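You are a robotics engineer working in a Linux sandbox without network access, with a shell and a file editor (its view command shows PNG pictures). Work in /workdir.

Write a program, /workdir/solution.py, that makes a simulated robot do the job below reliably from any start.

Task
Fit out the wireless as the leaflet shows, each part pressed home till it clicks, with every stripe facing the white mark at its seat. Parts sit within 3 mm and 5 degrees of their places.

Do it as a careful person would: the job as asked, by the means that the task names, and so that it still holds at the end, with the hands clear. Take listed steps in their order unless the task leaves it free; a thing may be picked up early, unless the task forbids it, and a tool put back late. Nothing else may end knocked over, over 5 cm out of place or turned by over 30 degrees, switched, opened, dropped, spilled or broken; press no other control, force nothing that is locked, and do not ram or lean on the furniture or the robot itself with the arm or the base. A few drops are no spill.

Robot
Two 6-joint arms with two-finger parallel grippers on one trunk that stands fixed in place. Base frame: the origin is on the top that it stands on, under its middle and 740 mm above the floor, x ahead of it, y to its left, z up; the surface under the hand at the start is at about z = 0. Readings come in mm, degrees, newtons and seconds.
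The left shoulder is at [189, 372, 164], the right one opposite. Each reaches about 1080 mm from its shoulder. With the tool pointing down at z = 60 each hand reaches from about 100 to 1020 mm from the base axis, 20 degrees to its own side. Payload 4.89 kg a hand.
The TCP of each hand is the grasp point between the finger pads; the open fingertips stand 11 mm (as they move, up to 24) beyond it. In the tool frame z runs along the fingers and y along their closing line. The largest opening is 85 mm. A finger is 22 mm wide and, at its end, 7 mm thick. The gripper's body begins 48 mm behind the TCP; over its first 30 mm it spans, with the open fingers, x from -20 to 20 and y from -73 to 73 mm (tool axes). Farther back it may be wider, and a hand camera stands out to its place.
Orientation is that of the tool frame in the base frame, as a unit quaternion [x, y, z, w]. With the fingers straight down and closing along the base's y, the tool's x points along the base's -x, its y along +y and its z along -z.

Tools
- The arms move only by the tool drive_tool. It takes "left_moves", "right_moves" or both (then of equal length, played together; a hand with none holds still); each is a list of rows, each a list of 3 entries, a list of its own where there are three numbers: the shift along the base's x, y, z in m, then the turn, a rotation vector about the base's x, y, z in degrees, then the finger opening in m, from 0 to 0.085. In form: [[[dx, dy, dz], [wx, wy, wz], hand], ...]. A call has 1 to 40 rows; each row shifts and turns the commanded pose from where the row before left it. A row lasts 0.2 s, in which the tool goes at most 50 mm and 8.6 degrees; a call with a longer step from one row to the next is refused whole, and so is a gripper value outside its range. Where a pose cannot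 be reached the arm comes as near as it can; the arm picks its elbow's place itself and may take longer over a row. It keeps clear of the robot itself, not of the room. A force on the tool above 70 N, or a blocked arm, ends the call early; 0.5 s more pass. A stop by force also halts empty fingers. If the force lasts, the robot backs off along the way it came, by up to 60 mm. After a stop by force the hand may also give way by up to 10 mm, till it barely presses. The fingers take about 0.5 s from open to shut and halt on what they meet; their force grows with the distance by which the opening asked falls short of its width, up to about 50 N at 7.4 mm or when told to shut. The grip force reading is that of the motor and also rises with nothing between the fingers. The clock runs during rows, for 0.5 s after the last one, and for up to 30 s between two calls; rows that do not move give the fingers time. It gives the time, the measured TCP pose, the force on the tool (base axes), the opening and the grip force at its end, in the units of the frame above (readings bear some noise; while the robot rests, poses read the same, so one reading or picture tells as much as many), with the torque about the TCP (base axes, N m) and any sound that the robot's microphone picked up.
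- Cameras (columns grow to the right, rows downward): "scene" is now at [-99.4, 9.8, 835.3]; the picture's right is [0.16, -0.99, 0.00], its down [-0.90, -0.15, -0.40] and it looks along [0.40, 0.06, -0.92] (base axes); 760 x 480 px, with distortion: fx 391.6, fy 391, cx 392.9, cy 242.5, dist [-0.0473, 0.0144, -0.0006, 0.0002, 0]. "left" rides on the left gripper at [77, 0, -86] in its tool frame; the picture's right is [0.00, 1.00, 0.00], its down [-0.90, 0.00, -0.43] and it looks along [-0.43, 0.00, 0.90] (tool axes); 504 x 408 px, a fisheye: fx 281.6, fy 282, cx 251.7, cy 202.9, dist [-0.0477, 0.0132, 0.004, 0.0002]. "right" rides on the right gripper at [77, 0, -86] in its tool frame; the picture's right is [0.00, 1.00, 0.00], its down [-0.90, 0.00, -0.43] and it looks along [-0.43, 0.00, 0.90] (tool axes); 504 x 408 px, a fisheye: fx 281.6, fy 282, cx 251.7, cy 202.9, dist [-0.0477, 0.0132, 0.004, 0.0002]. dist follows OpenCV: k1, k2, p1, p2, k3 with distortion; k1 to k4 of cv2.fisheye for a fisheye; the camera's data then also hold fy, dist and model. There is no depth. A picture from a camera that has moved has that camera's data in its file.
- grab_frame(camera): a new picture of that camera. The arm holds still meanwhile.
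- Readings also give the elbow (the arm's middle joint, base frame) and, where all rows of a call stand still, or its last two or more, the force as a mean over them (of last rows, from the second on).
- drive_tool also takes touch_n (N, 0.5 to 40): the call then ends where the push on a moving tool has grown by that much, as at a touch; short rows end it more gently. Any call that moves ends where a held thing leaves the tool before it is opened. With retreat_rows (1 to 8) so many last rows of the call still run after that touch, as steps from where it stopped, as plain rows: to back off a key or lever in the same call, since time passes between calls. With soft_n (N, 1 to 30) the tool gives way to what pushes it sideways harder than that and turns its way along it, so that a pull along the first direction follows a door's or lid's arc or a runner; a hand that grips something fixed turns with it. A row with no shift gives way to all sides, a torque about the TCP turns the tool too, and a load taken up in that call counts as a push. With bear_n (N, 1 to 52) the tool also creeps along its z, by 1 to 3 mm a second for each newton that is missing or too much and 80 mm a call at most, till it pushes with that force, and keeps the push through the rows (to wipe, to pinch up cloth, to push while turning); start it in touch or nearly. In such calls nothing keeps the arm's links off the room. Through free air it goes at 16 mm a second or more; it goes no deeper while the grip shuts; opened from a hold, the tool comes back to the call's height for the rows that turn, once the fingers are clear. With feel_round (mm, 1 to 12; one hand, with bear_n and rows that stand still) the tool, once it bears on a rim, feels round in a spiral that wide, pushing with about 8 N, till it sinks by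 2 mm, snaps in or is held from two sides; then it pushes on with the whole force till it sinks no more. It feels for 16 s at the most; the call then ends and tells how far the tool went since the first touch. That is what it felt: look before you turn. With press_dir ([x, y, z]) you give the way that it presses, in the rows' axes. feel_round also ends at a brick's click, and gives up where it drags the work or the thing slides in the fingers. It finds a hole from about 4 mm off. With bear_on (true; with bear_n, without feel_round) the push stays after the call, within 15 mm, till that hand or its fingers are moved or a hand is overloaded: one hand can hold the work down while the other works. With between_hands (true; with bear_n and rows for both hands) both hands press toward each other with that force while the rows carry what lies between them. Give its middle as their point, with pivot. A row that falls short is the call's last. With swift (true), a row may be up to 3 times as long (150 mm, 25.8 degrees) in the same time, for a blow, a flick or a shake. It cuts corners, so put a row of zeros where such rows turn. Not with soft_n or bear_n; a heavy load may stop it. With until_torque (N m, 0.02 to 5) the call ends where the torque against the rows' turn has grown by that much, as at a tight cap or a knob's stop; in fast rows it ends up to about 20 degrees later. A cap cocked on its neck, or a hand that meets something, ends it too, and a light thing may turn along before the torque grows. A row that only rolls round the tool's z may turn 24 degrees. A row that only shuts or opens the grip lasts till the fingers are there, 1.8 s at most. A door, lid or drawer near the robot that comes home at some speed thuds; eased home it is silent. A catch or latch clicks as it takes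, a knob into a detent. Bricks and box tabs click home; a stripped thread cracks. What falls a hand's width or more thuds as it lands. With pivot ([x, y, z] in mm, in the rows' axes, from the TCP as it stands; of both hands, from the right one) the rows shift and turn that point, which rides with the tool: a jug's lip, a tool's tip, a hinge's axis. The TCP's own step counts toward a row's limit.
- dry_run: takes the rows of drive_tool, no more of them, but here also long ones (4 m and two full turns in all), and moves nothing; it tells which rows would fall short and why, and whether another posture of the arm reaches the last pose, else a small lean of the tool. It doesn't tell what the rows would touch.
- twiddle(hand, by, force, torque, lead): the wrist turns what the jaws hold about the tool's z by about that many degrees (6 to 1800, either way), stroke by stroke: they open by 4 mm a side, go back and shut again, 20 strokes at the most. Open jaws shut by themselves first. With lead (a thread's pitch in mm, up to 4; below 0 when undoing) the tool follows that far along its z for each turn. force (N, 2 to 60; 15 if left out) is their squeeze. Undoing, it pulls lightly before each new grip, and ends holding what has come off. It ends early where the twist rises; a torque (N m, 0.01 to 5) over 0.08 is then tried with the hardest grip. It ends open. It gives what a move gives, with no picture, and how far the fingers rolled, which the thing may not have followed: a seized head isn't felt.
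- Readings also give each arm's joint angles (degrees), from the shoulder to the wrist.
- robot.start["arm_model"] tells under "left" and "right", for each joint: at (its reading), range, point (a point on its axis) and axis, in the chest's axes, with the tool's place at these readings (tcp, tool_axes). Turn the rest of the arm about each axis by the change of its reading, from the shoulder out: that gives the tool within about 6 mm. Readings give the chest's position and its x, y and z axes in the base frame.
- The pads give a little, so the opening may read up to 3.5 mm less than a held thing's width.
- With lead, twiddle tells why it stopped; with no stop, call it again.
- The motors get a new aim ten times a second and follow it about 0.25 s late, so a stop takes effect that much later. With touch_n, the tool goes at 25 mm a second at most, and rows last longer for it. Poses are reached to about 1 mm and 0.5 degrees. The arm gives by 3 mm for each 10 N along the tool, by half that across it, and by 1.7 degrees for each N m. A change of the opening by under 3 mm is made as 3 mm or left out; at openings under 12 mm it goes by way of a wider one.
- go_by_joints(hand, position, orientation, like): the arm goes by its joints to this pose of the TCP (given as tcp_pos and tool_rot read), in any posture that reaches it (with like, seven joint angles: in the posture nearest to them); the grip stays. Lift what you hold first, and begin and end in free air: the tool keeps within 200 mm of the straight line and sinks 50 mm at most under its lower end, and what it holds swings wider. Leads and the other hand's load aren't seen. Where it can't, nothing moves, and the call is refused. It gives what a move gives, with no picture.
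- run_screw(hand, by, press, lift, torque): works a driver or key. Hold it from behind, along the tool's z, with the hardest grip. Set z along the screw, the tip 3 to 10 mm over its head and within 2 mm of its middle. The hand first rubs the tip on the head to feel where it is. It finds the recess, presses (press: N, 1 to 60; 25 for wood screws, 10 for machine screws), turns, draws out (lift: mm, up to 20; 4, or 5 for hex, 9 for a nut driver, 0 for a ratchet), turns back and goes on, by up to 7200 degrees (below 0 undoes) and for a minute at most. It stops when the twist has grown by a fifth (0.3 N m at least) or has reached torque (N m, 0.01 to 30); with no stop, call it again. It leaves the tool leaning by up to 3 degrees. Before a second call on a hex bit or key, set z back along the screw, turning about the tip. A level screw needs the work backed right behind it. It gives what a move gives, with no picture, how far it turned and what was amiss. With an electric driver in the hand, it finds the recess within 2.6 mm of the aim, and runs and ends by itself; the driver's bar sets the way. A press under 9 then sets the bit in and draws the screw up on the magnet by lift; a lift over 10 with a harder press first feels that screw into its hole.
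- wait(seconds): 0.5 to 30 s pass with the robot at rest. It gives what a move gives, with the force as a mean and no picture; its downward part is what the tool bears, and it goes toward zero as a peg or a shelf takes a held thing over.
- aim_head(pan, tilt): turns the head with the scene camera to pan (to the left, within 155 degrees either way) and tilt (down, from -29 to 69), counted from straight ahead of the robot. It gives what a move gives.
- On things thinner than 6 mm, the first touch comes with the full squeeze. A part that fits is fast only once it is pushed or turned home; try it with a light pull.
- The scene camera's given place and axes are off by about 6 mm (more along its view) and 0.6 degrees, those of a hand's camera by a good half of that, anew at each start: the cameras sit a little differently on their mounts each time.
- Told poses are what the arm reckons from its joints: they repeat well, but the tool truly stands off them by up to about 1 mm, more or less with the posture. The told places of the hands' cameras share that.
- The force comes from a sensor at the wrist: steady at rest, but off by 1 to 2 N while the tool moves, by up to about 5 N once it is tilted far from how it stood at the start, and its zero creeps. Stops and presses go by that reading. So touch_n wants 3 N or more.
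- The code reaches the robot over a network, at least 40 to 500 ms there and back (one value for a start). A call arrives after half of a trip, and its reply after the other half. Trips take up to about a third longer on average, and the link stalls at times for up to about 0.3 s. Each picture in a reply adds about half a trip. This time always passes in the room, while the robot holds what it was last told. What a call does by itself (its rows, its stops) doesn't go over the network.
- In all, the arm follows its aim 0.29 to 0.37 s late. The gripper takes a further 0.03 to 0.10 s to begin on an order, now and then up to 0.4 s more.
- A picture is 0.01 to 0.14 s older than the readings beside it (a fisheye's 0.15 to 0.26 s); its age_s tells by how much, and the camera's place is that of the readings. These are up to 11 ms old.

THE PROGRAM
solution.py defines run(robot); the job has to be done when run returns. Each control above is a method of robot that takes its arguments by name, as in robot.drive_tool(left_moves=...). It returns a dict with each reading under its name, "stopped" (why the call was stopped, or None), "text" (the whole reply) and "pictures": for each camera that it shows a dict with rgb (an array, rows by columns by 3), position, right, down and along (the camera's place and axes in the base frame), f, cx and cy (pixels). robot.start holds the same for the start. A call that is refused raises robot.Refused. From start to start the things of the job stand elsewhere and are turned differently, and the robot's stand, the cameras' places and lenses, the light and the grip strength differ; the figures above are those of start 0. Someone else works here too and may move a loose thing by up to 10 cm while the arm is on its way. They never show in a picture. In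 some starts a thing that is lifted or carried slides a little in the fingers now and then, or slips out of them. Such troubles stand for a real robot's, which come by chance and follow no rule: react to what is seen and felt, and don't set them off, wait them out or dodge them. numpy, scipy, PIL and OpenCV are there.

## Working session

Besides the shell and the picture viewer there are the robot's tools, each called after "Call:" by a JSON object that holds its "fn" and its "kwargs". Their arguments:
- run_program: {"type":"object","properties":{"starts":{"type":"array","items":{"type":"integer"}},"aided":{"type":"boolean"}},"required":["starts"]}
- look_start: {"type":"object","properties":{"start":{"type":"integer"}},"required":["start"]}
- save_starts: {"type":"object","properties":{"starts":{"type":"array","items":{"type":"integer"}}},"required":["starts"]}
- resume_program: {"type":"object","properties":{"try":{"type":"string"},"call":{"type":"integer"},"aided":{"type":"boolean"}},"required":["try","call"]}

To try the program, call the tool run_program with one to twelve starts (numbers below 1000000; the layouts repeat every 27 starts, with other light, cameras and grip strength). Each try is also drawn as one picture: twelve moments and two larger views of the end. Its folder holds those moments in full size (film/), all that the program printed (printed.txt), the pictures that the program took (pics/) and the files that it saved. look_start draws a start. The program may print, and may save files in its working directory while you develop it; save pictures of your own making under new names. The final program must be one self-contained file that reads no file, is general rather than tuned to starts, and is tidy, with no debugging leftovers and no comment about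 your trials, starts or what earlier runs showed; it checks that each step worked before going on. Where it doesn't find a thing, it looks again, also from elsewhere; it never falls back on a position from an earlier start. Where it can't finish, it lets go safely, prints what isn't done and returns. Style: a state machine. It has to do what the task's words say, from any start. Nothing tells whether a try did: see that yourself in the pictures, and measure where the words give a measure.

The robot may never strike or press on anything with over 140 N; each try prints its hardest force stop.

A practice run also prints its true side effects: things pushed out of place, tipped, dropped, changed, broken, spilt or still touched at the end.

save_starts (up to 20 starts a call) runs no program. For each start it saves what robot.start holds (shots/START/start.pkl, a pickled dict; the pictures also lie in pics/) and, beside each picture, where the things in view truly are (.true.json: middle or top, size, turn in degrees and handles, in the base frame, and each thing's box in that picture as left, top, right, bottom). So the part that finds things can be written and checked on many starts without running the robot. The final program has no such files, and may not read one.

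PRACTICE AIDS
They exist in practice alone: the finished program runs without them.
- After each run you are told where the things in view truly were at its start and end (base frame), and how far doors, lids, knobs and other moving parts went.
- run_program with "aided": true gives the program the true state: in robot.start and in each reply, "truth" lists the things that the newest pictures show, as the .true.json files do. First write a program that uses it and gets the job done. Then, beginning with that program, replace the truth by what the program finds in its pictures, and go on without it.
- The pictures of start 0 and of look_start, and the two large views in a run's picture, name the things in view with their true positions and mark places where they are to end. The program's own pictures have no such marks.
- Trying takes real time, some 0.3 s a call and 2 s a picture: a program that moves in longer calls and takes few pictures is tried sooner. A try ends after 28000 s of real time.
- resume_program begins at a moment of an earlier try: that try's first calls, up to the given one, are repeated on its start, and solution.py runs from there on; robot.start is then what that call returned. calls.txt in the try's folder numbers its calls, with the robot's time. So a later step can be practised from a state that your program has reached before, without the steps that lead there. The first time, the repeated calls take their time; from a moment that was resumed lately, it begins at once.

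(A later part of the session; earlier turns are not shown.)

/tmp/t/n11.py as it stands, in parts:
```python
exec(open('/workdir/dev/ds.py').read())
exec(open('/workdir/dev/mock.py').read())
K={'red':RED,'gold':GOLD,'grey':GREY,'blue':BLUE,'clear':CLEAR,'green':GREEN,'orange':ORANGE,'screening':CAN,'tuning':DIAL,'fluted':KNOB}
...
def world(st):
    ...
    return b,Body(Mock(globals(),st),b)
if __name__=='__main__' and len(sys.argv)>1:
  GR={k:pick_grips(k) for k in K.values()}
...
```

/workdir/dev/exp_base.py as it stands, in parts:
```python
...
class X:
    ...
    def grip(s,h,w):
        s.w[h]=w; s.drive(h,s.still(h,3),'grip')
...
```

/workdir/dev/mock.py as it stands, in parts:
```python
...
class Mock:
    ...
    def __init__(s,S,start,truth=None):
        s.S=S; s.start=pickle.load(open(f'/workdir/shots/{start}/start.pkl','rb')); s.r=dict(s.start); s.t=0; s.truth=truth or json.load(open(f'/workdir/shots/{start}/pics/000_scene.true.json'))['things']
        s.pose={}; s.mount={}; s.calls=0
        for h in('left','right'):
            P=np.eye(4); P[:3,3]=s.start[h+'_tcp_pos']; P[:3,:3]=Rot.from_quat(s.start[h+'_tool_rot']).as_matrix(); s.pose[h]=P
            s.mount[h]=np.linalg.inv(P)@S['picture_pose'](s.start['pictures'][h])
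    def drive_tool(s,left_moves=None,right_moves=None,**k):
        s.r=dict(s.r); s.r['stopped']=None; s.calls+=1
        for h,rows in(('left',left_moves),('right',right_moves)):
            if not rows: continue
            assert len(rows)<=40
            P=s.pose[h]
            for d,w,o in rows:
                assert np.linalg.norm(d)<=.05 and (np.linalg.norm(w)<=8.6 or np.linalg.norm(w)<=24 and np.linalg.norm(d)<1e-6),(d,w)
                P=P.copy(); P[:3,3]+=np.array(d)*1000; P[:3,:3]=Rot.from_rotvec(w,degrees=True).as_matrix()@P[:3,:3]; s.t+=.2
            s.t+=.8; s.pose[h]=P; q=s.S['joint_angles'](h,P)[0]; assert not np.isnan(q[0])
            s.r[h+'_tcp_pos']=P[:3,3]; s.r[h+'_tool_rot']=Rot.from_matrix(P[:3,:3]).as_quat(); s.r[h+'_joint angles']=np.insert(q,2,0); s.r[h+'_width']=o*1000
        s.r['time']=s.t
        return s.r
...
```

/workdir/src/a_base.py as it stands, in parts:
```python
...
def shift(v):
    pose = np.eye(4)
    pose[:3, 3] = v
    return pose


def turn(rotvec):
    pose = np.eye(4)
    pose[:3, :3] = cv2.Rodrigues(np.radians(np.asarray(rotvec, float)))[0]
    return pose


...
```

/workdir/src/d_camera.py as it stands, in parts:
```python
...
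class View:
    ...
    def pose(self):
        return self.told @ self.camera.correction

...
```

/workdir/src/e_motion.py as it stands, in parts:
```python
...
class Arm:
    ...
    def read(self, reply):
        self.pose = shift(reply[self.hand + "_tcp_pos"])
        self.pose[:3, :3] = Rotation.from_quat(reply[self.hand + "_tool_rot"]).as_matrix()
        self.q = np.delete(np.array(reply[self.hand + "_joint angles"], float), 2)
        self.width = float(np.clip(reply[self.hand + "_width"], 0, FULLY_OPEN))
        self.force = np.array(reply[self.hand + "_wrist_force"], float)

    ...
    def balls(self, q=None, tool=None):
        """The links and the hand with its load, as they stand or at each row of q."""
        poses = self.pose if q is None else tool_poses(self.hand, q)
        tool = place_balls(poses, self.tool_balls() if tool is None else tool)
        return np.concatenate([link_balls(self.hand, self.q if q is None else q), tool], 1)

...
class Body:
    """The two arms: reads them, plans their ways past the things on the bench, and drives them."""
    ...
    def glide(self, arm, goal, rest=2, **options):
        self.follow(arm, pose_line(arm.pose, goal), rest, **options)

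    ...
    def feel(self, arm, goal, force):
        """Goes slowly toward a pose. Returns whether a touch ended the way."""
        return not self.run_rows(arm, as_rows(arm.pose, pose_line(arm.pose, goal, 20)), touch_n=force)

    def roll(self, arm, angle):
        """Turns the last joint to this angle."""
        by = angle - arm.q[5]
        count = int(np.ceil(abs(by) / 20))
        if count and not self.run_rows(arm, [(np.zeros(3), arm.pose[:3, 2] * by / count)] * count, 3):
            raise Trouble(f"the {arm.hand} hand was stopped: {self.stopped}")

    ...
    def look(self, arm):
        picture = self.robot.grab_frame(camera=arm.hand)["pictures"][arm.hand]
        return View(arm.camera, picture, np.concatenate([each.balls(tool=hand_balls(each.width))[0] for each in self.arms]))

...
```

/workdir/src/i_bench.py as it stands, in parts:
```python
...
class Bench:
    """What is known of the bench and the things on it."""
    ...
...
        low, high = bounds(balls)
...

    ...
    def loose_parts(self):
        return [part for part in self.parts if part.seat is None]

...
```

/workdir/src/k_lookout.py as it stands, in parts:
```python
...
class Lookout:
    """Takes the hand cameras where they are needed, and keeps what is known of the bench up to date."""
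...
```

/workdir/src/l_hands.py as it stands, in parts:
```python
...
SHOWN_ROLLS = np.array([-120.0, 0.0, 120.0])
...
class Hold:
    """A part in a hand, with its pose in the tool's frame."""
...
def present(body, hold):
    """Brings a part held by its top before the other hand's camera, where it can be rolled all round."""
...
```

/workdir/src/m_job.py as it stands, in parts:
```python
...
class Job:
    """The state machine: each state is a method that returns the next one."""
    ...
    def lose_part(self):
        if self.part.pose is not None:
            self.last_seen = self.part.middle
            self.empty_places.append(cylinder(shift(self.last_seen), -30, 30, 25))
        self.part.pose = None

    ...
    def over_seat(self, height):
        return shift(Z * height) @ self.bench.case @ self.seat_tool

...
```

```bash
        if self.step and self.part.seat is None and self.step not in self.undone:
            self.undone.append(self.step)
        for step in self.undone + self.to_do:
            print(f"Not done: {step.kind.name} at {step.place}")
        return None


def run(robot):
    Job(robot).run()
E
python3 - <<'E'
p='/workdir/src/e_motion.py'; s=open(p).read()
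s=s.replace('''class NoWay(Trouble):''','''class Lost(Trouble):
    """A part is not where it was thought to be."""


class NoWay(Trouble):''')
s=s.replace("TRANSIT_GAP = 25.0\n","TRANSIT_GAP = 25.0\nGIVE = 0.43  # mm that an arm gives for each newton of a downward push\n")
open(p,'w').write(s)
p='/workdir/src/a_base.py'; s=open(p).read()
s=s.replace("import dataclass","import dataclass, replace")
open(p,'w').write(s)
p='/workdir/src/d_camera.py'; s=open(p).read()
s=s.replace('''        self.correction = np.eye(4)
''','''        self.correction = np.eye(4)
        self.line_of_sight = self.mount[:3, :3] @ self.CLEAR_SIGHT
''')
s=s.replace('''        eye = self.mount[:3, 3]
        sight = frame(eye, self.mount[:3, :3] @ self.CLEAR_SIGHT, X)
''','''        sight = frame(self.mount[:3, 3], self.line_of_sight, X)
''')
s=s.replace('''    def aims(self''','''    def would_show(self, pose, points, balls, masked):
        """Whether from this pose the points would show, past the balls and outside the masked pixels."""
        offset, centres = points - pose[:3, 3], balls[:, :3] - pose[:3, 3]
        pixels, along = self.pixels(offset @ pose[:3, :3]), unit(offset) @ centres.T
        hidden = (along > 0) & (np.sum(centres ** 2, 1) - along ** 2 < balls[:, 3] ** 2)
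        return self.sees(pixels) & ~hidden.any(1) & (lookup(masked.view(np.uint8), pixels, cv2.INTER_NEAREST) == 0)

    def aims(self''')
s=s.replace('''        self.camera, self.rgb, self.told = camera, picture["rgb"], picture_pose(picture)
        self.tool = self.told @ inverse(camera.mount)
        self.balls = robot_balls
''','''        self.camera, self.picture = camera, picture
        self.rgb, self.told = picture["rgb"], picture_pose(picture)
''')
open(p,'w').write(s)
p='/workdir/src/i_bench.py'; s=open(p).read()
s=s.replace('''    def find_parts_near(self, view, point, reach=150.0):
        wanted = [part for part in self.loose_parts() if part.distance(point) <= reach]
        return self.find_parts([view], (point[0] - reach, point[0] + reach, point[1] - reach, point[1] + reach), wanted)''','''    def find_parts_near(self, view, point, reach=150.0, blank=()):
        wanted = [part for part in self.loose_parts() if part.distance(point) <= reach]
        area = (point[0] - reach, point[0] + reach, point[1] - reach, point[1] + reach)
        return self.find_parts([view], area, wanted, blank)''')
s=s.replace('''    def find_fixtures(self, views):
        for thing in [LEAFLET, COFFER] + RACKS:
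''','''    def find_fixtures(self, views, things):
        self.fixtures = {}
        for thing in things:
''').replace("            print('   ',round(score,2),end='')\n","")
s=s.replace('''    def tall_things(self):''','''    def make_room_for(self, balls):
        """Widens the room so that it holds these balls, which are known to stand free."""
        low, high = bounds(balls)
        self.right, self.left = min(self.right, low[1] - 16), max(self.left, high[1] + 16)
        self.back = max(self.back, high[0] + 16)

    def tall_things(self):''')
open(p,'w').write(s)
p='/workdir/src/l_hands.py'; s=open(p).read()
s=s.replace('''        index, contrast = stripe_in(np.where(np.abs(SIDE_ANGLES) < 55, sightings[-1].shades, np.nan_to_num(np.inf, posinf=9)))
        expected = stripes[best][0] - wrap(roll - rolls[best])
''','''        expected = stripes[best][0] - wrap(roll - rolls[best])
        first = int(np.clip(expected - 28, 0, len(SIDE_ANGLES) - 57))
        index, contrast = stripe_in(sightings[-1].shades[first:first + 57])
        index += first
''')
open(p,'w').write(s)
E
cat > dev/harness.py <<'E'

# ================= development harness (not part of the final program)
import pickle, time, resource, os
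_look = Body.look
LOG = []
TRUTH = {}
def _state(): return getattr(Job, 'now', '')
def look(self, arm):
    reply = self.robot.grab_frame(camera=arm.hand); picture = reply["pictures"][arm.hand]
    balls = np.concatenate([each.balls(tool=hand_balls(each.width))[0] for each in self.arms])
    job = Job.me; hold = job.hold
    LOG.append(dict(hand=arm.hand, state=_state(), step=job.step and job.step.kind.name, picture={k: v for k, v in picture.items() if k != 'rgb'}, balls=balls.astype(np.float32),
                    tools={a.hand: a.pose.copy() for a in self.arms}, correction=arm.camera.correction.copy(), truth=reply.get('truth'), case=job.bench.case,
                    hold=hold and (hold.arm.hand, hold.kind.name, hold.pose.copy()), part=job.part and job.part.pose))
    Job.truth = reply.get('truth') or []
    view = View(arm.camera, picture, balls); view.n = len(LOG) - 1
    return view
Body.look = look
_rows = Body.run_rows
def run_rows(self, arm, steps, rest=2, **o):
    real = self.robot.drive_tool
    def drive(**k):
        r = real(**k); Job.t = r['time']
        if r.get('heard') and 'snap' not in str(r['heard']): print('   HEARD', r['heard'], r['time'])
        if r['stopped'] and 'touch_n' not in k: print('   STOP', r['stopped'][:160], r['time'])
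        return r
    class R: drive_tool = staticmethod(drive)
    keep, self.robot = self.robot, R
    try: return _rows(self, arm, steps, rest, **o)
    finally: self.robot = keep
Body.run_rows = run_rows
def _wrap(name):
    f = getattr(Job, name)
    def g(self):
        Job.now = name
        if name == 'next_step' or VERBOSE: print(f'[{getattr(Job, "t", 0):.0f}s cpu{time.process_time():.0f} #{len(LOG)}] {name}', (self.to_do[0].kind.name if self.to_do else '') if name == 'next_step' else '')
        out = f(self)
        if name == 'inspect' or (name == 'come_over_seat' and VERBOSE):
            ts = [t for t in Job.truth if self.step.kind.name.split()[0] in t['name'] and 'tilt' in t and 'rack' not in t['name']]
            cs = [t for t in Job.truth if 'case' in t['name']]
            if ts and cs and name == 'inspect':
                C = upright([*cs[0]['centre'][:2], 0], cs[0]['yaw']); t = min(ts, key=lambda t: np.linalg.norm(transform(inverse(C), t['centre'])[:2] - self.step.foot[:2]))
                print('   TRUTH', np.round(transform(inverse(C), t['centre']) - self.step.foot - Z * self.step.kind.length / 2, 1), 'yaw', wrap(t['yaw'] - cs[0]['yaw']), 'tilt', t['tilt'])
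        return out
    g.__name__ = name
    setattr(Job, name, g)
VERBOSE = True
for _n in ('start survey next_step search approach grasp pass_to_top pass_back measure lay_down come_over_seat lower press inspect recover finish').split(): _wrap(_n)
def run(robot):
    import sys, builtins
    np.set_printoptions(suppress=True, linewidth=200)
    out = open('trace.txt', 'w', buffering=1); real = builtins.print
    def pr(*a, **k):
        real(*a, **k, file=out)
        if str(a[0]).startswith('Not done') or ': ' in str(a[0])[:20]: real(str(a[0])[:110])
    globals()['print'] = pr
    Job.me = job = Job(robot)
    if ONLY: job.to_do = [STEPS[i] for i in ONLY]
    try: job.run()
    finally:
        pickle.dump(LOG, open('log.pkl', 'wb'))
        real('end', getattr(Job, 't', 0), 'cpu', round(time.process_time()), 'MB', resource.getrusage(0).ru_maxrss // 1024)
E
cat > build.py <<'E'
"""build.py final | build.py dev [ONLY list]"""
import glob,sys
text=''.join(open(p).read() for p in sorted(glob.glob('/workdir/src/*.py')))
if sys.argv[1]=='final': text=''.join(l for l in text.splitlines(True) if '# DEV' not in l)
else: text+='\nONLY = '+(sys.argv[2] if len(sys.argv)>2 else 'None')+'\n'+open('/workdir/dev/harness.py').read()
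open('/workdir/solution.py','w').write(text.rstrip()+'\n')
E
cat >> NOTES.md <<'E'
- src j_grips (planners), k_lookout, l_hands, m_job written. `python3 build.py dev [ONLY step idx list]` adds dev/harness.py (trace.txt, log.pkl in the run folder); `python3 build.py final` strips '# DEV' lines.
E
python3 build.py dev "[0,1]" && python3 -c "import solution"
```

```text
(no output)
```

```bash
cd /workdir && cat > dev/mocktest.py <<'E'
import sys
_a=sys.argv[1:]; sys.argv=sys.argv[:1]
exec(open('/tmp/t/n11.py').read().split("if __name__")[0]) if False else None
exec(open('/workdir/dev/world.py').read())
import collections
rng=np.random.default_rng(int(_a[1]) if len(_a)>1 else 0)
Bench.find_parts_near=lambda self,view,point,*a,**k:[p for p in self.loose_parts() if p.pose is not None]
Hold.refit=lambda self,*a:True
Lookout.case_stayed=lambda *a:True
class V: pass
Body.look=lambda self,arm:(setattr(self.robot,'t',self.robot.t+1),V())[1]
mouth_darkness=lambda *a:rng.choice([0,1.])
_take=take
def take(body,arm,kind,grip,from_top):
    body.robot.hold[arm.hand]=grip.width-.4; return _take(body,arm,kind,grip,from_top)
def measure(body,hold):
    present(body,hold)
    for r in (SHOWN_ROLLS[::-1] if hold.arm.q[5]>0 else SHOWN_ROLLS): body.roll(hold.arm,r); body.look(hold.arm)
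    if hold.kind.striped:
        body.roll(hold.arm,rng.uniform(-165,165))
        if not hold.stripe_known: hold.pose=hold.pose@turn(Z*rng.uniform(0,360)); hold.stripe_known=True
dial_turned=lambda views,pose:(pose,1)
fit_outline=lambda k,s,p,*a,**kw:(p,1)
shade_round=lambda v,p,a:np.zeros(len(a))
def lower(self): self.body.feel(self.hold.arm,self.over_seat(0),5); self.body.heard='snap'; self.weight=0; return self.press
Job.lower=lower
cpu=collections.Counter(); cnt=collections.Counter(); sim=collections.Counter()
_p=print
for st in eval(_a[0]):
    b,body=world(st); job=Job(body.robot); job.bench,job.body=b,body; job.lookout=Lookout(body,b); msgs=[]
    for a in body.arms: b.make_room_for(a.balls()[0]); body.glide(a,shift(Z*(370-a.pose[2,3]))@a.pose)
    state=job.next_step; t0=time.process_time(); print=lambda *a:None
    while state:
        n=state.__name__; t=time.process_time(); s=body.robot.t
        if n in('pass_back','lay_down'): msgs.append(f'{job.step.kind.name}:{n}')
        if n=='search': msgs.append('SEARCH'); job.part.pose=keep; job.troubles+=3; state=job.approach; continue
        if job.part is not None and job.part.pose is not None: keep=job.part.pose
        try: state=state()
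        except Trouble as e:
            msgs.append(f'{job.step.kind.name}:{n}:{e}'); job.troubles+=1
            if isinstance(e,Lost): job.lose_part()
            state=job.finish if job.troubles>10 else job.recover
        cpu[n]+=time.process_time()-t; cnt[n]+=1; sim[n]+=body.robot.t-s
    print=_p; print(st,f't{body.robot.t:.0f} cpu{time.process_time()-t0:.0f}',[s.kind.name for s in job.undone],[f'{m} x{c}' if c>1 else m for m,c in collections.Counter(msgs).items()],flush=True)
print({n:(cnt[n],round(cpu[n]/cnt[n],2),round(sim[n]/cnt[n],1)) for n in cnt})
E
python3 - <<'E'
s=open('/tmp/t/n11.py').read().split("if __name__")[0]; open('/workdir/dev/world.py','w').write(s)
p='/workdir/dev/mocktest.py'; s=open(p).read(); s=s.replace('''exec(open('/tmp/t/n11.py').read().split("if __name__")[0]) if False else None\n''',''); open(p,'w').write(s)
p='/workdir/dev/mock.py'; s=open(p).read()
s=s.replace("s.calls=0","s.calls=0; s.hold={}").replace("s.r[h+'_width']=o*1000","s.r[h+'_width']=o*1000 if o>0 else s.hold[h]").replace("assert not np.isnan(q[0])","assert not np.isnan(q[0]),P")
open(p,'w').write(s)
E
export OMP_NUM_THREADS=1; timeout 500 python3 dev/mocktest.py "[0,9]"
```

```text
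Traceback (most recent call last):
  File "/workdir/dev/mocktest.py", line 37, in <module>
    try: state=state()
               ~~~~~^^
  File "/tmp/cur_solution.py", line 2056, in measure
    measure(self.body, self.hold)
    ~~~~~~~^^^^^^^^^^^^^^^^^^^^^^
  File "/workdir/dev/mocktest.py", line 17, in measure
    for r in (SHOWN_ROLLS[::-1] if hold.arm.q[5]>0 else SHOWN_ROLLS): body.roll(hold.arm,r); body.look(hold.arm)
                                                                      ~~~~~~~~~^^^^^^^^^^^^
  File "/tmp/cur_solution.py", line 593, in roll
    if count and not self.run_rows(arm, [(np.zeros(3), arm.pose[:3, 2] * by / count)] * count, 3):
                     ~~~~~~~~~~~~~^^^^^^^^^^^^^^^^^^^^^^^^^^^^^^^^^^^^^^^^^^^^^^^^^^^^^^^^^^^^^^^
  File "/tmp/cur_solution.py", line 556, in run_rows
    reply = self.robot.drive_tool(**{arm.hand + "_moves": rows[first:first + 40]}, **options)
  File "<string>", line 21, in drive_tool
AssertionError: [[ 3.46387031e-01 -7.65900764e-01  5.41675220e-01  2.69374358e+02]
 [-6.45768813e-01 -6.13510134e-01 -4.54519478e-01 -1.65911039e+02]
 [ 6.80440052e-01 -1.92357311e-01 -7.07106781e-01  1.73033009e+02]
 [ 0.00000000e+00  0.00000000e+00  0.00000000e+00  1.00000000e+00]]
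```

```bash
cd /workdir && wc -l src/* dev/*.py && cat build.py
```

```text
   111 src/a_base.py
   197 src/c_arm.py
   122 src/d_camera.py
   296 src/e_motion.py
   111 src/f_sight.py
    99 src/g_case.py
   245 src/h_parts.py
   181 src/i_bench.py
   158 src/j_grips.py
   125 src/k_lookout.py
   183 src/l_hands.py
   362 src/m_job.py
    25 dev/an_dry.py
    27 dev/an_dry2.py
    20 dev/camx.py
   101 dev/collect1.py
    48 dev/ds.py
    36 dev/exp_base.py
    62 dev/harness.py
    17 dev/kin0.py
    27 dev/mock.py
    44 dev/mocktest.py
    14 dev/t1.py
    12 dev/t2.py
    13 dev/world.py
  2636 total
"""build.py final | build.py dev [ONLY list]"""
import glob,sys
text=''.join(open(p).read() for p in sorted(glob.glob('/workdir/src/*.py')))
if sys.argv[1]=='final': text=''.join(l for l in text.splitlines(True) if '# DEV' not in l)
else: text+='\nONLY = '+(sys.argv[2] if len(sys.argv)>2 else 'None')+'\n'+open('/workdir/dev/harness.py').read()
open('/workdir/solution.py','w').write(text.rstrip()+'\n')
```

```bash
cd /workdir && cat src/a_base* src/c_arm* src/d_camera*
```

```text
"""Fit out the wireless: five valves, two coils, two cans, the dial and two knobs.

The program is a state machine (class Job). It surveys the bench with the hand cameras and
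then takes the parts in the leaflet's order. One hand picks a lying part up and passes it
to the other, which holds it by its top. The free hand's camera measures how the part and
its stripe sit in that grip. The part is lowered into its seat by feel and pressed till it
is heard to click. All lengths are in mm, all angles in degrees.
"""
import heapq
import itertools
from dataclasses import dataclass, replace
from functools import cached_property, lru_cache

import cv2
import numpy as np
from scipy.optimize import least_squares
from scipy.sparse.csgraph import dijkstra
from scipy.spatial.transform import Rotation

HANDS = ("left", "right")
X, Y, Z = np.eye(3)


# ---------------------------------------------------------------- poses

def unit(v):
    v = np.asarray(v, float)
    return v / (np.linalg.norm(v, axis=-1, keepdims=True) + 1e-12)


def heading(angle):
    """The level direction at this angle from x."""
    a = np.radians(angle)
    return np.stack([np.cos(a), np.sin(a), np.zeros_like(a)], -1)


def bearing(v):
    return np.degrees(np.arctan2(v[..., 1], v[..., 0]))


def wrap(angle):
    return (angle + 180.0) % 360.0 - 180.0


def angle_between(a, b):
    return np.degrees(np.arccos(np.clip(np.sum(unit(a) * unit(b), -1), -1, 1)))


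def shift(v):
    pose = np.eye(4)
    pose[:3, 3] = v
    return pose


def turn(rotvec):
    pose = np.eye(4)
    pose[:3, :3] = cv2.Rodrigues(np.radians(np.asarray(rotvec, float)))[0]
    return pose


def spins(angles):
    return np.array([turn(Z * angle) for angle in angles])


def frame(origin, z, x=None):
    """The pose at origin with this z axis, and with its x axis as near to x as can be."""
    z = unit(z)
    if x is None:
        x = X if abs(z[0]) < 0.8 else Y
    y = unit(np.cross(z, x))
    pose = shift(origin)
    pose[:3, :3] = np.stack([np.cross(y, z), y, z], 1)
    return pose


def upright(origin, yaw):
    return frame(origin, Z, heading(yaw))


def inverse(pose):
    return np.linalg.inv(pose)


def transform(pose, points):
    return np.asarray(points, float) @ pose[:3, :3].T + pose[:3, 3]


def difference(a, b):
    """Shift and rotation vector, in base axes, that lead from pose a to pose b."""
    rotvec = Rotation.from_matrix(b[:3, :3] @ a[:3, :3].T).as_rotvec(degrees=True)
    return b[:3, 3] - a[:3, 3], rotvec


def between(a, b, count):
    """Evenly spaced poses after a, up to b."""
    step, rotvec = difference(a, b)
    poses = np.tile(a, (count, 1, 1))
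    for pose, share in zip(poses, np.arange(1, count + 1) / count):
        pose[:3, :3] = turn(rotvec * share)[:3, :3] @ a[:3, :3]
        pose[:3, 3] += step * share
    return poses


def grid(xs, ys, z=0.0):
    """Points on a level grid: a row for each y, a column for each x."""
    return np.stack(np.meshgrid(xs, ys, [z]), -1)[:, :, 0].astype(float)


def leaning(lean, sides):
    """Lines of sight that lean from straight down, so as to look from each of the sides."""
    return -Z * np.cos(np.radians(lean)) - heading(np.asarray(sides, float)) * np.sin(np.radians(lean))


# ---------------------------------------------------------------- the robot's body

SHOULDER = np.array([60.0, -420.0, 164.0])  # of the right arm; the left is its mirror image
UPPER_ARM, FOREARM, WRIST_SIDE, WRIST_LINK, TOOL_LENGTH = 425.0, 392.0, 134.0, 100.0, 242.0
JOINT_LOW = np.array([-120.0, -70.0, 12.0, -60.0, 16.0, -172.0])
JOINT_HIGH = np.array([120.0, 95.0, 161.0, 230.0, 164.0, 172.0])
JOINT_TRAVEL = np.array([9.0, 10.0, 7.0, 4.0, 4.0, 1.6])  # mm that a degree moves the arm
FULLY_OPEN = 85.0


def mirror(hand, poses):
    flip = np.array([1.0, -1.0 if hand == "left" else 1.0, 1.0, 1.0])
    return poses * flip[:, None] * flip


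def arm_chain(q):
    """Joint places, the sideways axis and the tool poses of a right arm at angles q (n x 6)."""
    j1, j2, j3, j4, j5, j6 = np.radians(q).T[..., None]
    out = np.cos(j1) * X + np.sin(j1) * Y
    side = np.cos(j1) * Y - np.sin(j1) * X
    pitch = j2 + j3 - j4
    link = np.cos(pitch) * out - np.sin(pitch) * Z
    elbow = SHOULDER + UPPER_ARM * (np.sin(j2) * out + np.cos(j2) * Z)
    wrist = elbow + FOREARM * (np.sin(j2 + j3) * out + np.cos(j2 + j3) * Z)
    centre = wrist + WRIST_SIDE * side + WRIST_LINK * link
    z = np.cos(j5) * side - np.sin(j5) * (np.sin(pitch) * out + np.cos(pitch) * Z)
    x = -np.cos(j6) * link - np.sin(j6) * np.cross(z, link)
    poses = np.tile(np.eye(4), (len(q), 1, 1))
    poses[:, :3] = np.stack([x, np.cross(z, x), z, centre + TOOL_LENGTH * z], 2)
    return elbow, wrist, centre, side, poses


def tool_poses(hand, q):
    return mirror(hand, arm_chain(np.atleast_2d(q))[-1])


def joint_angles(hand, poses):
    """Elbow-up joint angles (n x 6) for tool poses; a row is NaN where there are none."""
    poses = mirror(hand, np.reshape(poses, (-1, 4, 4)))
    x, z = poses[:, :3, 0], poses[:, :3, 2]
    centre = poses[:, :3, 3] - TOOL_LENGTH * z - SHOULDER
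    with np.errstate(invalid="ignore"):
        reach = np.sqrt(centre[:, 0] ** 2 + centre[:, 1] ** 2 - WRIST_SIDE ** 2)
        j1 = np.radians(wrap(bearing(centre))) - np.arctan2(WRIST_SIDE, reach)
        out = heading(np.degrees(j1))
        side = np.cross(Z, out)
        j5 = np.arccos(np.sum(z * side, 1))
        pitch = np.arctan2(-np.sum(z * out, 1), -z[:, 2])
        link = np.cos(pitch)[:, None] * out - np.sin(pitch)[:, None] * Z
        j6 = np.arctan2(-np.sum(x * np.cross(z, link), 1), -np.sum(x * link, 1))
        far, high = reach - WRIST_LINK * np.cos(pitch), centre[:, 2] + WRIST_LINK * np.sin(pitch)
        j3 = np.arccos((far ** 2 + high ** 2 - UPPER_ARM ** 2 - FOREARM ** 2) / (2 * UPPER_ARM * FOREARM))
        j2 = np.arctan2(far, high) - np.arctan2(FOREARM * np.sin(j3), UPPER_ARM + FOREARM * np.cos(j3))
    q = np.degrees(np.stack([j1, j2, j3, j2 + j3 - pitch, j5, j6], 1))
    q[~(np.all((q >= JOINT_LOW) & (q <= JOINT_HIGH), 1) & (reach > 40))] = np.nan
    return q


def beads(a, b, count, radius):
    """Balls (x, y, z, radius) in a row from a to b."""
    share = np.linspace(0, 1, count)[:, None]
    centres = np.asarray(a, float)[..., None, :] * (1 - share) + np.asarray(b, float)[..., None, :] * share
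    return np.concatenate([centres, np.full(centres.shape[:-1] + (1,), radius)], -1)


def link_balls(hand, q):
    """Balls that fill the arm's links (n x k x 4); the first NEAR_LINKS end at the elbow."""
    elbow, wrist, centre, side, poses = arm_chain(np.atleast_2d(q))
    z = poses[:, :3, 2]
    balls = np.concatenate([
        beads(SHOULDER + 60 * side, SHOULDER + 158 * side, 3, 62),
        beads(SHOULDER + 138 * side, elbow + 138 * side, 10, 53),
        beads(elbow + 27 * side, elbow + 147 * side, 4, 58),
        beads(elbow + 7 * side, wrist + 7 * side, 10, 42),
        beads(wrist - 13 * side, wrist + WRIST_SIDE * side, 5, 43),
        beads(wrist + WRIST_SIDE * side, centre, 4, 43),
        beads(centre - 20 * z, centre + 100 * z, 5, 43)], 1)
    return balls * [1, -1 if hand == "left" else 1, 1, 1]


NEAR_LINKS, FAR_LINKS, ALL_LINKS = 13, 24, 41


def fingertip(width):
    """How far the fingertips stand beyond the TCP at this opening."""
    return 11.0 + np.sqrt(57.15 ** 2 - (width / 2 - 4.9) ** 2) - 43.04


@lru_cache(200)
def hand_balls(width):
    """Balls that fill the gripper and its camera, in the tool frame."""
    tip, inner = fingertip(width), width / 2
    knuckle = np.array([0, inner + 25.7, tip - 51])
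    finger = [beads([x, inner + 3.5, tip - 3.5], [x, inner + 3.5, tip - 34], 6, 3.5) for x in (-7.8, -2.6, 2.6, 7.8)]
    for x in (-3.5, 3.5):
        finger.append(beads([x, inner + 8, tip - 11], [x, inner + 8, tip - 32], 4, 5.6))
        finger.append(beads([x, inner + 13, tip - 39], knuckle + 2 * x * X, 3, 6.5))
        finger.append(beads(knuckle + 2 * x * X, [2 * x, 62, -88], 5, 10.0))
        finger.append(beads([3 * x, inner + 10, tip - 46], [3 * x, 13, -75], 4, 8.0))
    finger = np.concatenate(finger)
    body = [beads([0, -28, -70], [0, 28, -70], 3, 22.0), beads([0, -45, -92], [0, 45, -92], 2, 20.0),
            beads([0, 0, -104], [0, 0, -135], 2, 42.0), beads([42, 0, -135], [78, 0, -105], 3, 16.0),
            beads([80, 0, -96], [80, 0, -96], 1, 23.0), beads([-40, 0, -128], [-40, 0, -128], 1, 18.0)]
    return np.concatenate([finger, finger * [1, -1, 1, 1]] + body)


def place_balls(poses, balls):
    """Balls given in a frame, for each pose of that frame (n x k x 4)."""
    poses = np.reshape(poses, (-1, 4, 4))
    centres = balls[:, :3] @ poses[:, :3, :3].transpose(0, 2, 1) + poses[:, None, :3, 3]
    return np.concatenate([centres, np.broadcast_to(balls[:, 3:], centres.shape[:2] + (1,))], 2)


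def bounds(balls):
    return (balls[..., :3] - balls[..., 3:]).min(-2), (balls[..., :3] + balls[..., 3:]).max(-2)


def near_balls(balls, others, far):
    """Those of the balls (n x k x 4) that come near the others in any of the n arrangements."""
    low, high = bounds(others)
    reach = balls[..., 3:] + far
    near = (balls[..., :3] > low[:, None] - reach) & (balls[..., :3] < high[:, None] + reach)
    return balls[:, near.all(2).any(0)]


def ball_gap(a, b, far=60.0):
    """The least gap (up to far) between two sets of balls (n x k x 4; n may be 1), for each n."""
    count = max(len(a), len(b))
    a, b = near_balls(a, b, far), near_balls(b, a, far)
    gap = np.full(count, far)
    if a.size and b.size:
        a, b = (np.broadcast_to(c.astype(np.float32), (count,) + c.shape[1:]) for c in (a, b))
        for i in range(0, count, 64):
            p, q = a[i:i + 64], b[i:i + 64]
            square = (np.sum(p[..., :3] ** 2, 2)[..., None] + np.sum(q[..., :3] ** 2, 2)[:, None]
                      - 2 * p[..., :3] @ q[..., :3].transpose(0, 2, 1))
            gap[i:i + 64] = (np.sqrt(np.abs(square)) - p[..., 3:] - q[:, None, :, 3]).min((1, 2))
    return np.minimum(gap, far)


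@dataclass
class Solid:
    """A box, or a cylinder along z, about the origin of its pose."""
    pose: np.ndarray
    half: tuple
    round: bool = False

    def distance(self, points):
        p = np.abs((points - self.pose[:3, 3]) @ self.pose[:3, :3])
        if self.round:
            p = np.stack([np.hypot(p[..., 0], p[..., 1]), p[..., 2]], -1) - self.half[1:]
        else:
            p = p - self.half
        return np.linalg.norm(np.maximum(p, 0), axis=-1) + np.minimum(p.max(-1), 0)

    def hides(self, eye, points):
        """Whether the box stands between the eye and the points."""
        start = (points - self.pose[:3, 3]) @ self.pose[:3, :3]
        way = (eye - points) @ self.pose[:3, :3] + 1e-9
        middle, spread = -start / way, np.abs(self.half / way)
        enter, leave = (middle - spread).max(-1), (middle + spread).min(-1)
        return (enter < leave) & (leave > 0) & (enter < 1)


def box(pose, centre, size):
    return Solid(pose @ shift(centre), tuple(np.array(size) / 2))


def cylinder(pose, low, high, radius):
    return Solid(pose @ shift(Z * (low + high) / 2), (radius, radius, (high - low) / 2), True)


def solid_gap(balls, solids, far=60.0):
    """The least gap (up to far) between balls (n x k x 4) and solids, for each n."""
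    gap = np.full(len(balls), far)
    low, high = bounds(balls)
    for solid in solids:
        centre, extent = solid.pose[:3, 3], np.abs(solid.pose[:3, :3]) @ solid.half
        near = np.all((low < centre + extent + far) & (high > centre - extent - far), 1)
        if near.any():
            gaps = solid.distance(balls[near, :, :3]) - balls[near, :, 3]
            gap[near] = np.minimum(gap[near], gaps.min(1))
    return gap


def column(hand):
    foot = shift([SHOULDER[0], SHOULDER[1] * (-1 if hand == "left" else 1), 0])
    return [cylinder(foot, 0, 100, 76), cylinder(foot, 0, 240, 62)]


MAST = [cylinder(np.eye(4), 0, 30, 40), cylinder(frame([10, 0, 0], [-0.23, 0, 1]), 0, 880, 25)]


COLUMN_BALLS = np.concatenate([beads([60, y, 25], [60, y, 190], 7, 60) for y in (-420, 420)]
                              + [beads([15, 0, 30], [-60, 0, 400], 9, 38)])


# ---------------------------------------------------------------- cameras

def picture_pose(picture):
    return frame(picture["position"], picture["along"], picture["right"])


class Camera:
    """The fisheye on a hand. Its true seat is the told one times a correction."""

    CLEAR_SIGHT = unit([0.0, -0.25, 1.0])  # the middle of what the fingers leave free

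    def __init__(self, picture, tool):
        self.focal = np.array([picture["f"], picture["fy"]])
        self.centre = np.array([picture["cx"], picture["cy"]])
        self.dist = np.array(picture["dist"], float)
        self.shape = picture["rgb"].shape[:2]
        self.mount = inverse(tool) @ picture_pose(picture)
        self.correction = np.eye(4)
        self.line_of_sight = self.mount[:3, :3] @ self.CLEAR_SIGHT

    def stretch(self, angle):
        k, t = self.dist, angle * angle
        return 1 + t * (k[0] + t * (k[1] + t * (k[2] + t * k[3])))

    def pixels(self, local):
        across = np.hypot(local[..., 0], local[..., 1]) + 1e-9
        angle = np.minimum(np.arctan2(across, local[..., 2]), 1.7)
        return local[..., :2] * (angle * self.stretch(angle) / across)[..., None] * self.focal + self.centre

    def sees(self, pixels, border=3):
        """Whether the pixels lie in the picture, short of its black corners."""
        inside = np.all((pixels > border) & (pixels < np.array(self.shape[::-1]) - 1 - border), -1)
        return inside & (np.linalg.norm(pixels - self.centre, axis=-1) < 290 - border)

    def would_show(self, pose, points, balls, masked):
        """Whether from this pose the points would show, past the balls and outside the masked pixels."""
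        offset, centres = points - pose[:3, 3], balls[:, :3] - pose[:3, 3]
        pixels, along = self.pixels(offset @ pose[:3, :3]), unit(offset) @ centres.T
        hidden = (along > 0) & (np.sum(centres ** 2, 1) - along ** 2 < balls[:, 3] ** 2)
        return self.sees(pixels) & ~hidden.any(1) & (lookup(masked.view(np.uint8), pixels, cv2.INTER_NEAREST) == 0)

    def aims(self, target, distances, sights, yaws):
        """Tool poses that have the target in clear sight, along each of the lines of sight."""
        sight = frame(self.mount[:3, 3], self.line_of_sight, X)
        lines = np.array([frame(target - distance * unit(line), line) for distance in distances for line in sights])
        return (lines[:, None] @ spins(yaws) @ inverse(sight)).reshape(-1, 4, 4)


class View:
    """A picture, with the distance at which the robot blocks the sight at each pixel."""

    def __init__(self, camera, picture, robot_balls):
        self.camera, self.picture = camera, picture
        self.rgb, self.told = picture["rgb"], picture_pose(picture)
        self.blocked = self.shadow(np.concatenate([robot_balls, COLUMN_BALLS]))

    @property
    def pose(self):
        return self.told @ self.camera.correction

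    @property
    def eye(self):
        return self.pose[:3, 3]

    def project(self, points):
        pose = self.pose
        return self.camera.pixels((points - pose[:3, 3]) @ pose[:3, :3])

    def shadow(self, balls):
        depth = np.full(self.camera.shape, 5000, np.uint16)
        offset = balls[:, :3] - self.eye
        distance, pixels = np.linalg.norm(offset, axis=1), self.project(balls[:, :3])
        for i in np.argsort(balls[:, 3] - distance):
            if distance[i] > balls[i, 3] + 10 and offset[i] @ self.pose[:3, 2] > 0:
                size = self.camera.focal[0] * np.arcsin((balls[i, 3] + 1.5) / distance[i]) * 1.05 + 1
                cv2.circle(depth, pixels[i].round().astype(int).tolist(), int(size), int(distance[i]), -1)
        return depth

    def shows(self, points, pixels=None):
        """Whether the points are in the picture and not behind the robot."""
        pixels = self.project(points) if pixels is None else pixels
        blocked = lookup(self.blocked, pixels, cv2.INTER_NEAREST)
        return self.camera.sees(pixels) & (blocked > np.linalg.norm(points - self.eye, axis=-1))

    @cached_property
    def grey(self):
        return np.log(self.rgb.mean(2, dtype=np.float32) + 20)

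    @cached_property
    def colours(self):
        """Brightness, redness and blueness of each pixel, smoothed for finding edges."""
        return cv2.GaussianBlur(self.rgb @ np.float32([[0.25, 1, 0], [0.25, -1, -1], [0.25, 0, 1]]), (0, 0), 0.7)

    @cached_property
    def tones(self):
        """Log brightness, redness and blueness of each pixel, less those of the bench's wood near it."""
        tones = np.log(self.rgb + np.float32(6)) @ np.float32([[1 / 3, 1, 0], [1 / 3, -1, -1], [1 / 3, 0, 1]])
        bench = grid(np.arange(0, 680, 20), np.arange(-600, 600, 20))
        samples = lookup(tones, self.project(bench))[self.shows(bench)]
        samples = samples[np.all(np.abs(samples - WOOD_TONES) < [1.0, 0.14, 0.12], 1)]
        usual = np.median(samples, 0) if len(samples) > 10 else WOOD_TONES
        wood, small = usual, cv2.resize(tones, None, fx=0.25, fy=0.25, interpolation=cv2.INTER_AREA)
        for limits, blur in (([1.0, 0.08, 0.11], 16), ([0.9, 0.055, 0.09], 9), ([0.8, 0.045, 0.08], 5)):
            mask = np.all(np.abs(small - wood) < limits, 2, keepdims=True).astype(np.float32)
            sums = cv2.GaussianBlur(np.concatenate([small * mask, mask], 2), (0, 0), blur)
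            wood = (sums[..., :3] + 0.03 * wood) / (sums[..., 3:] + 0.03)
        glare = (self.rgb[..., :1] > 250) & (tones[..., 2:] < usual[2] + 0.1)  # wood too bright to tell its tones
        return (tones - cv2.resize(wood.astype(np.float32), tones.shape[1::-1])) * np.where(glare, np.float32(0.3), 1)


WOOD_TONES = np.array([4.95, 0.2, -0.32])


def lookup(image, pixels, how=cv2.INTER_LINEAR):
    """The image's values at pixels of any shape."""
    count = pixels.size // 2
    rows = np.zeros((count // 512 + 1, 512, 2), np.float32)
    rows.reshape(-1, 2)[:count] = pixels.reshape(-1, 2)
    values = cv2.remap(image, rows, None, how, borderMode=cv2.BORDER_REPLICATE)
    return values.reshape((-1,) + image.shape[2:])[:count].reshape(pixels.shape[:-1] + image.shape[2:])
```

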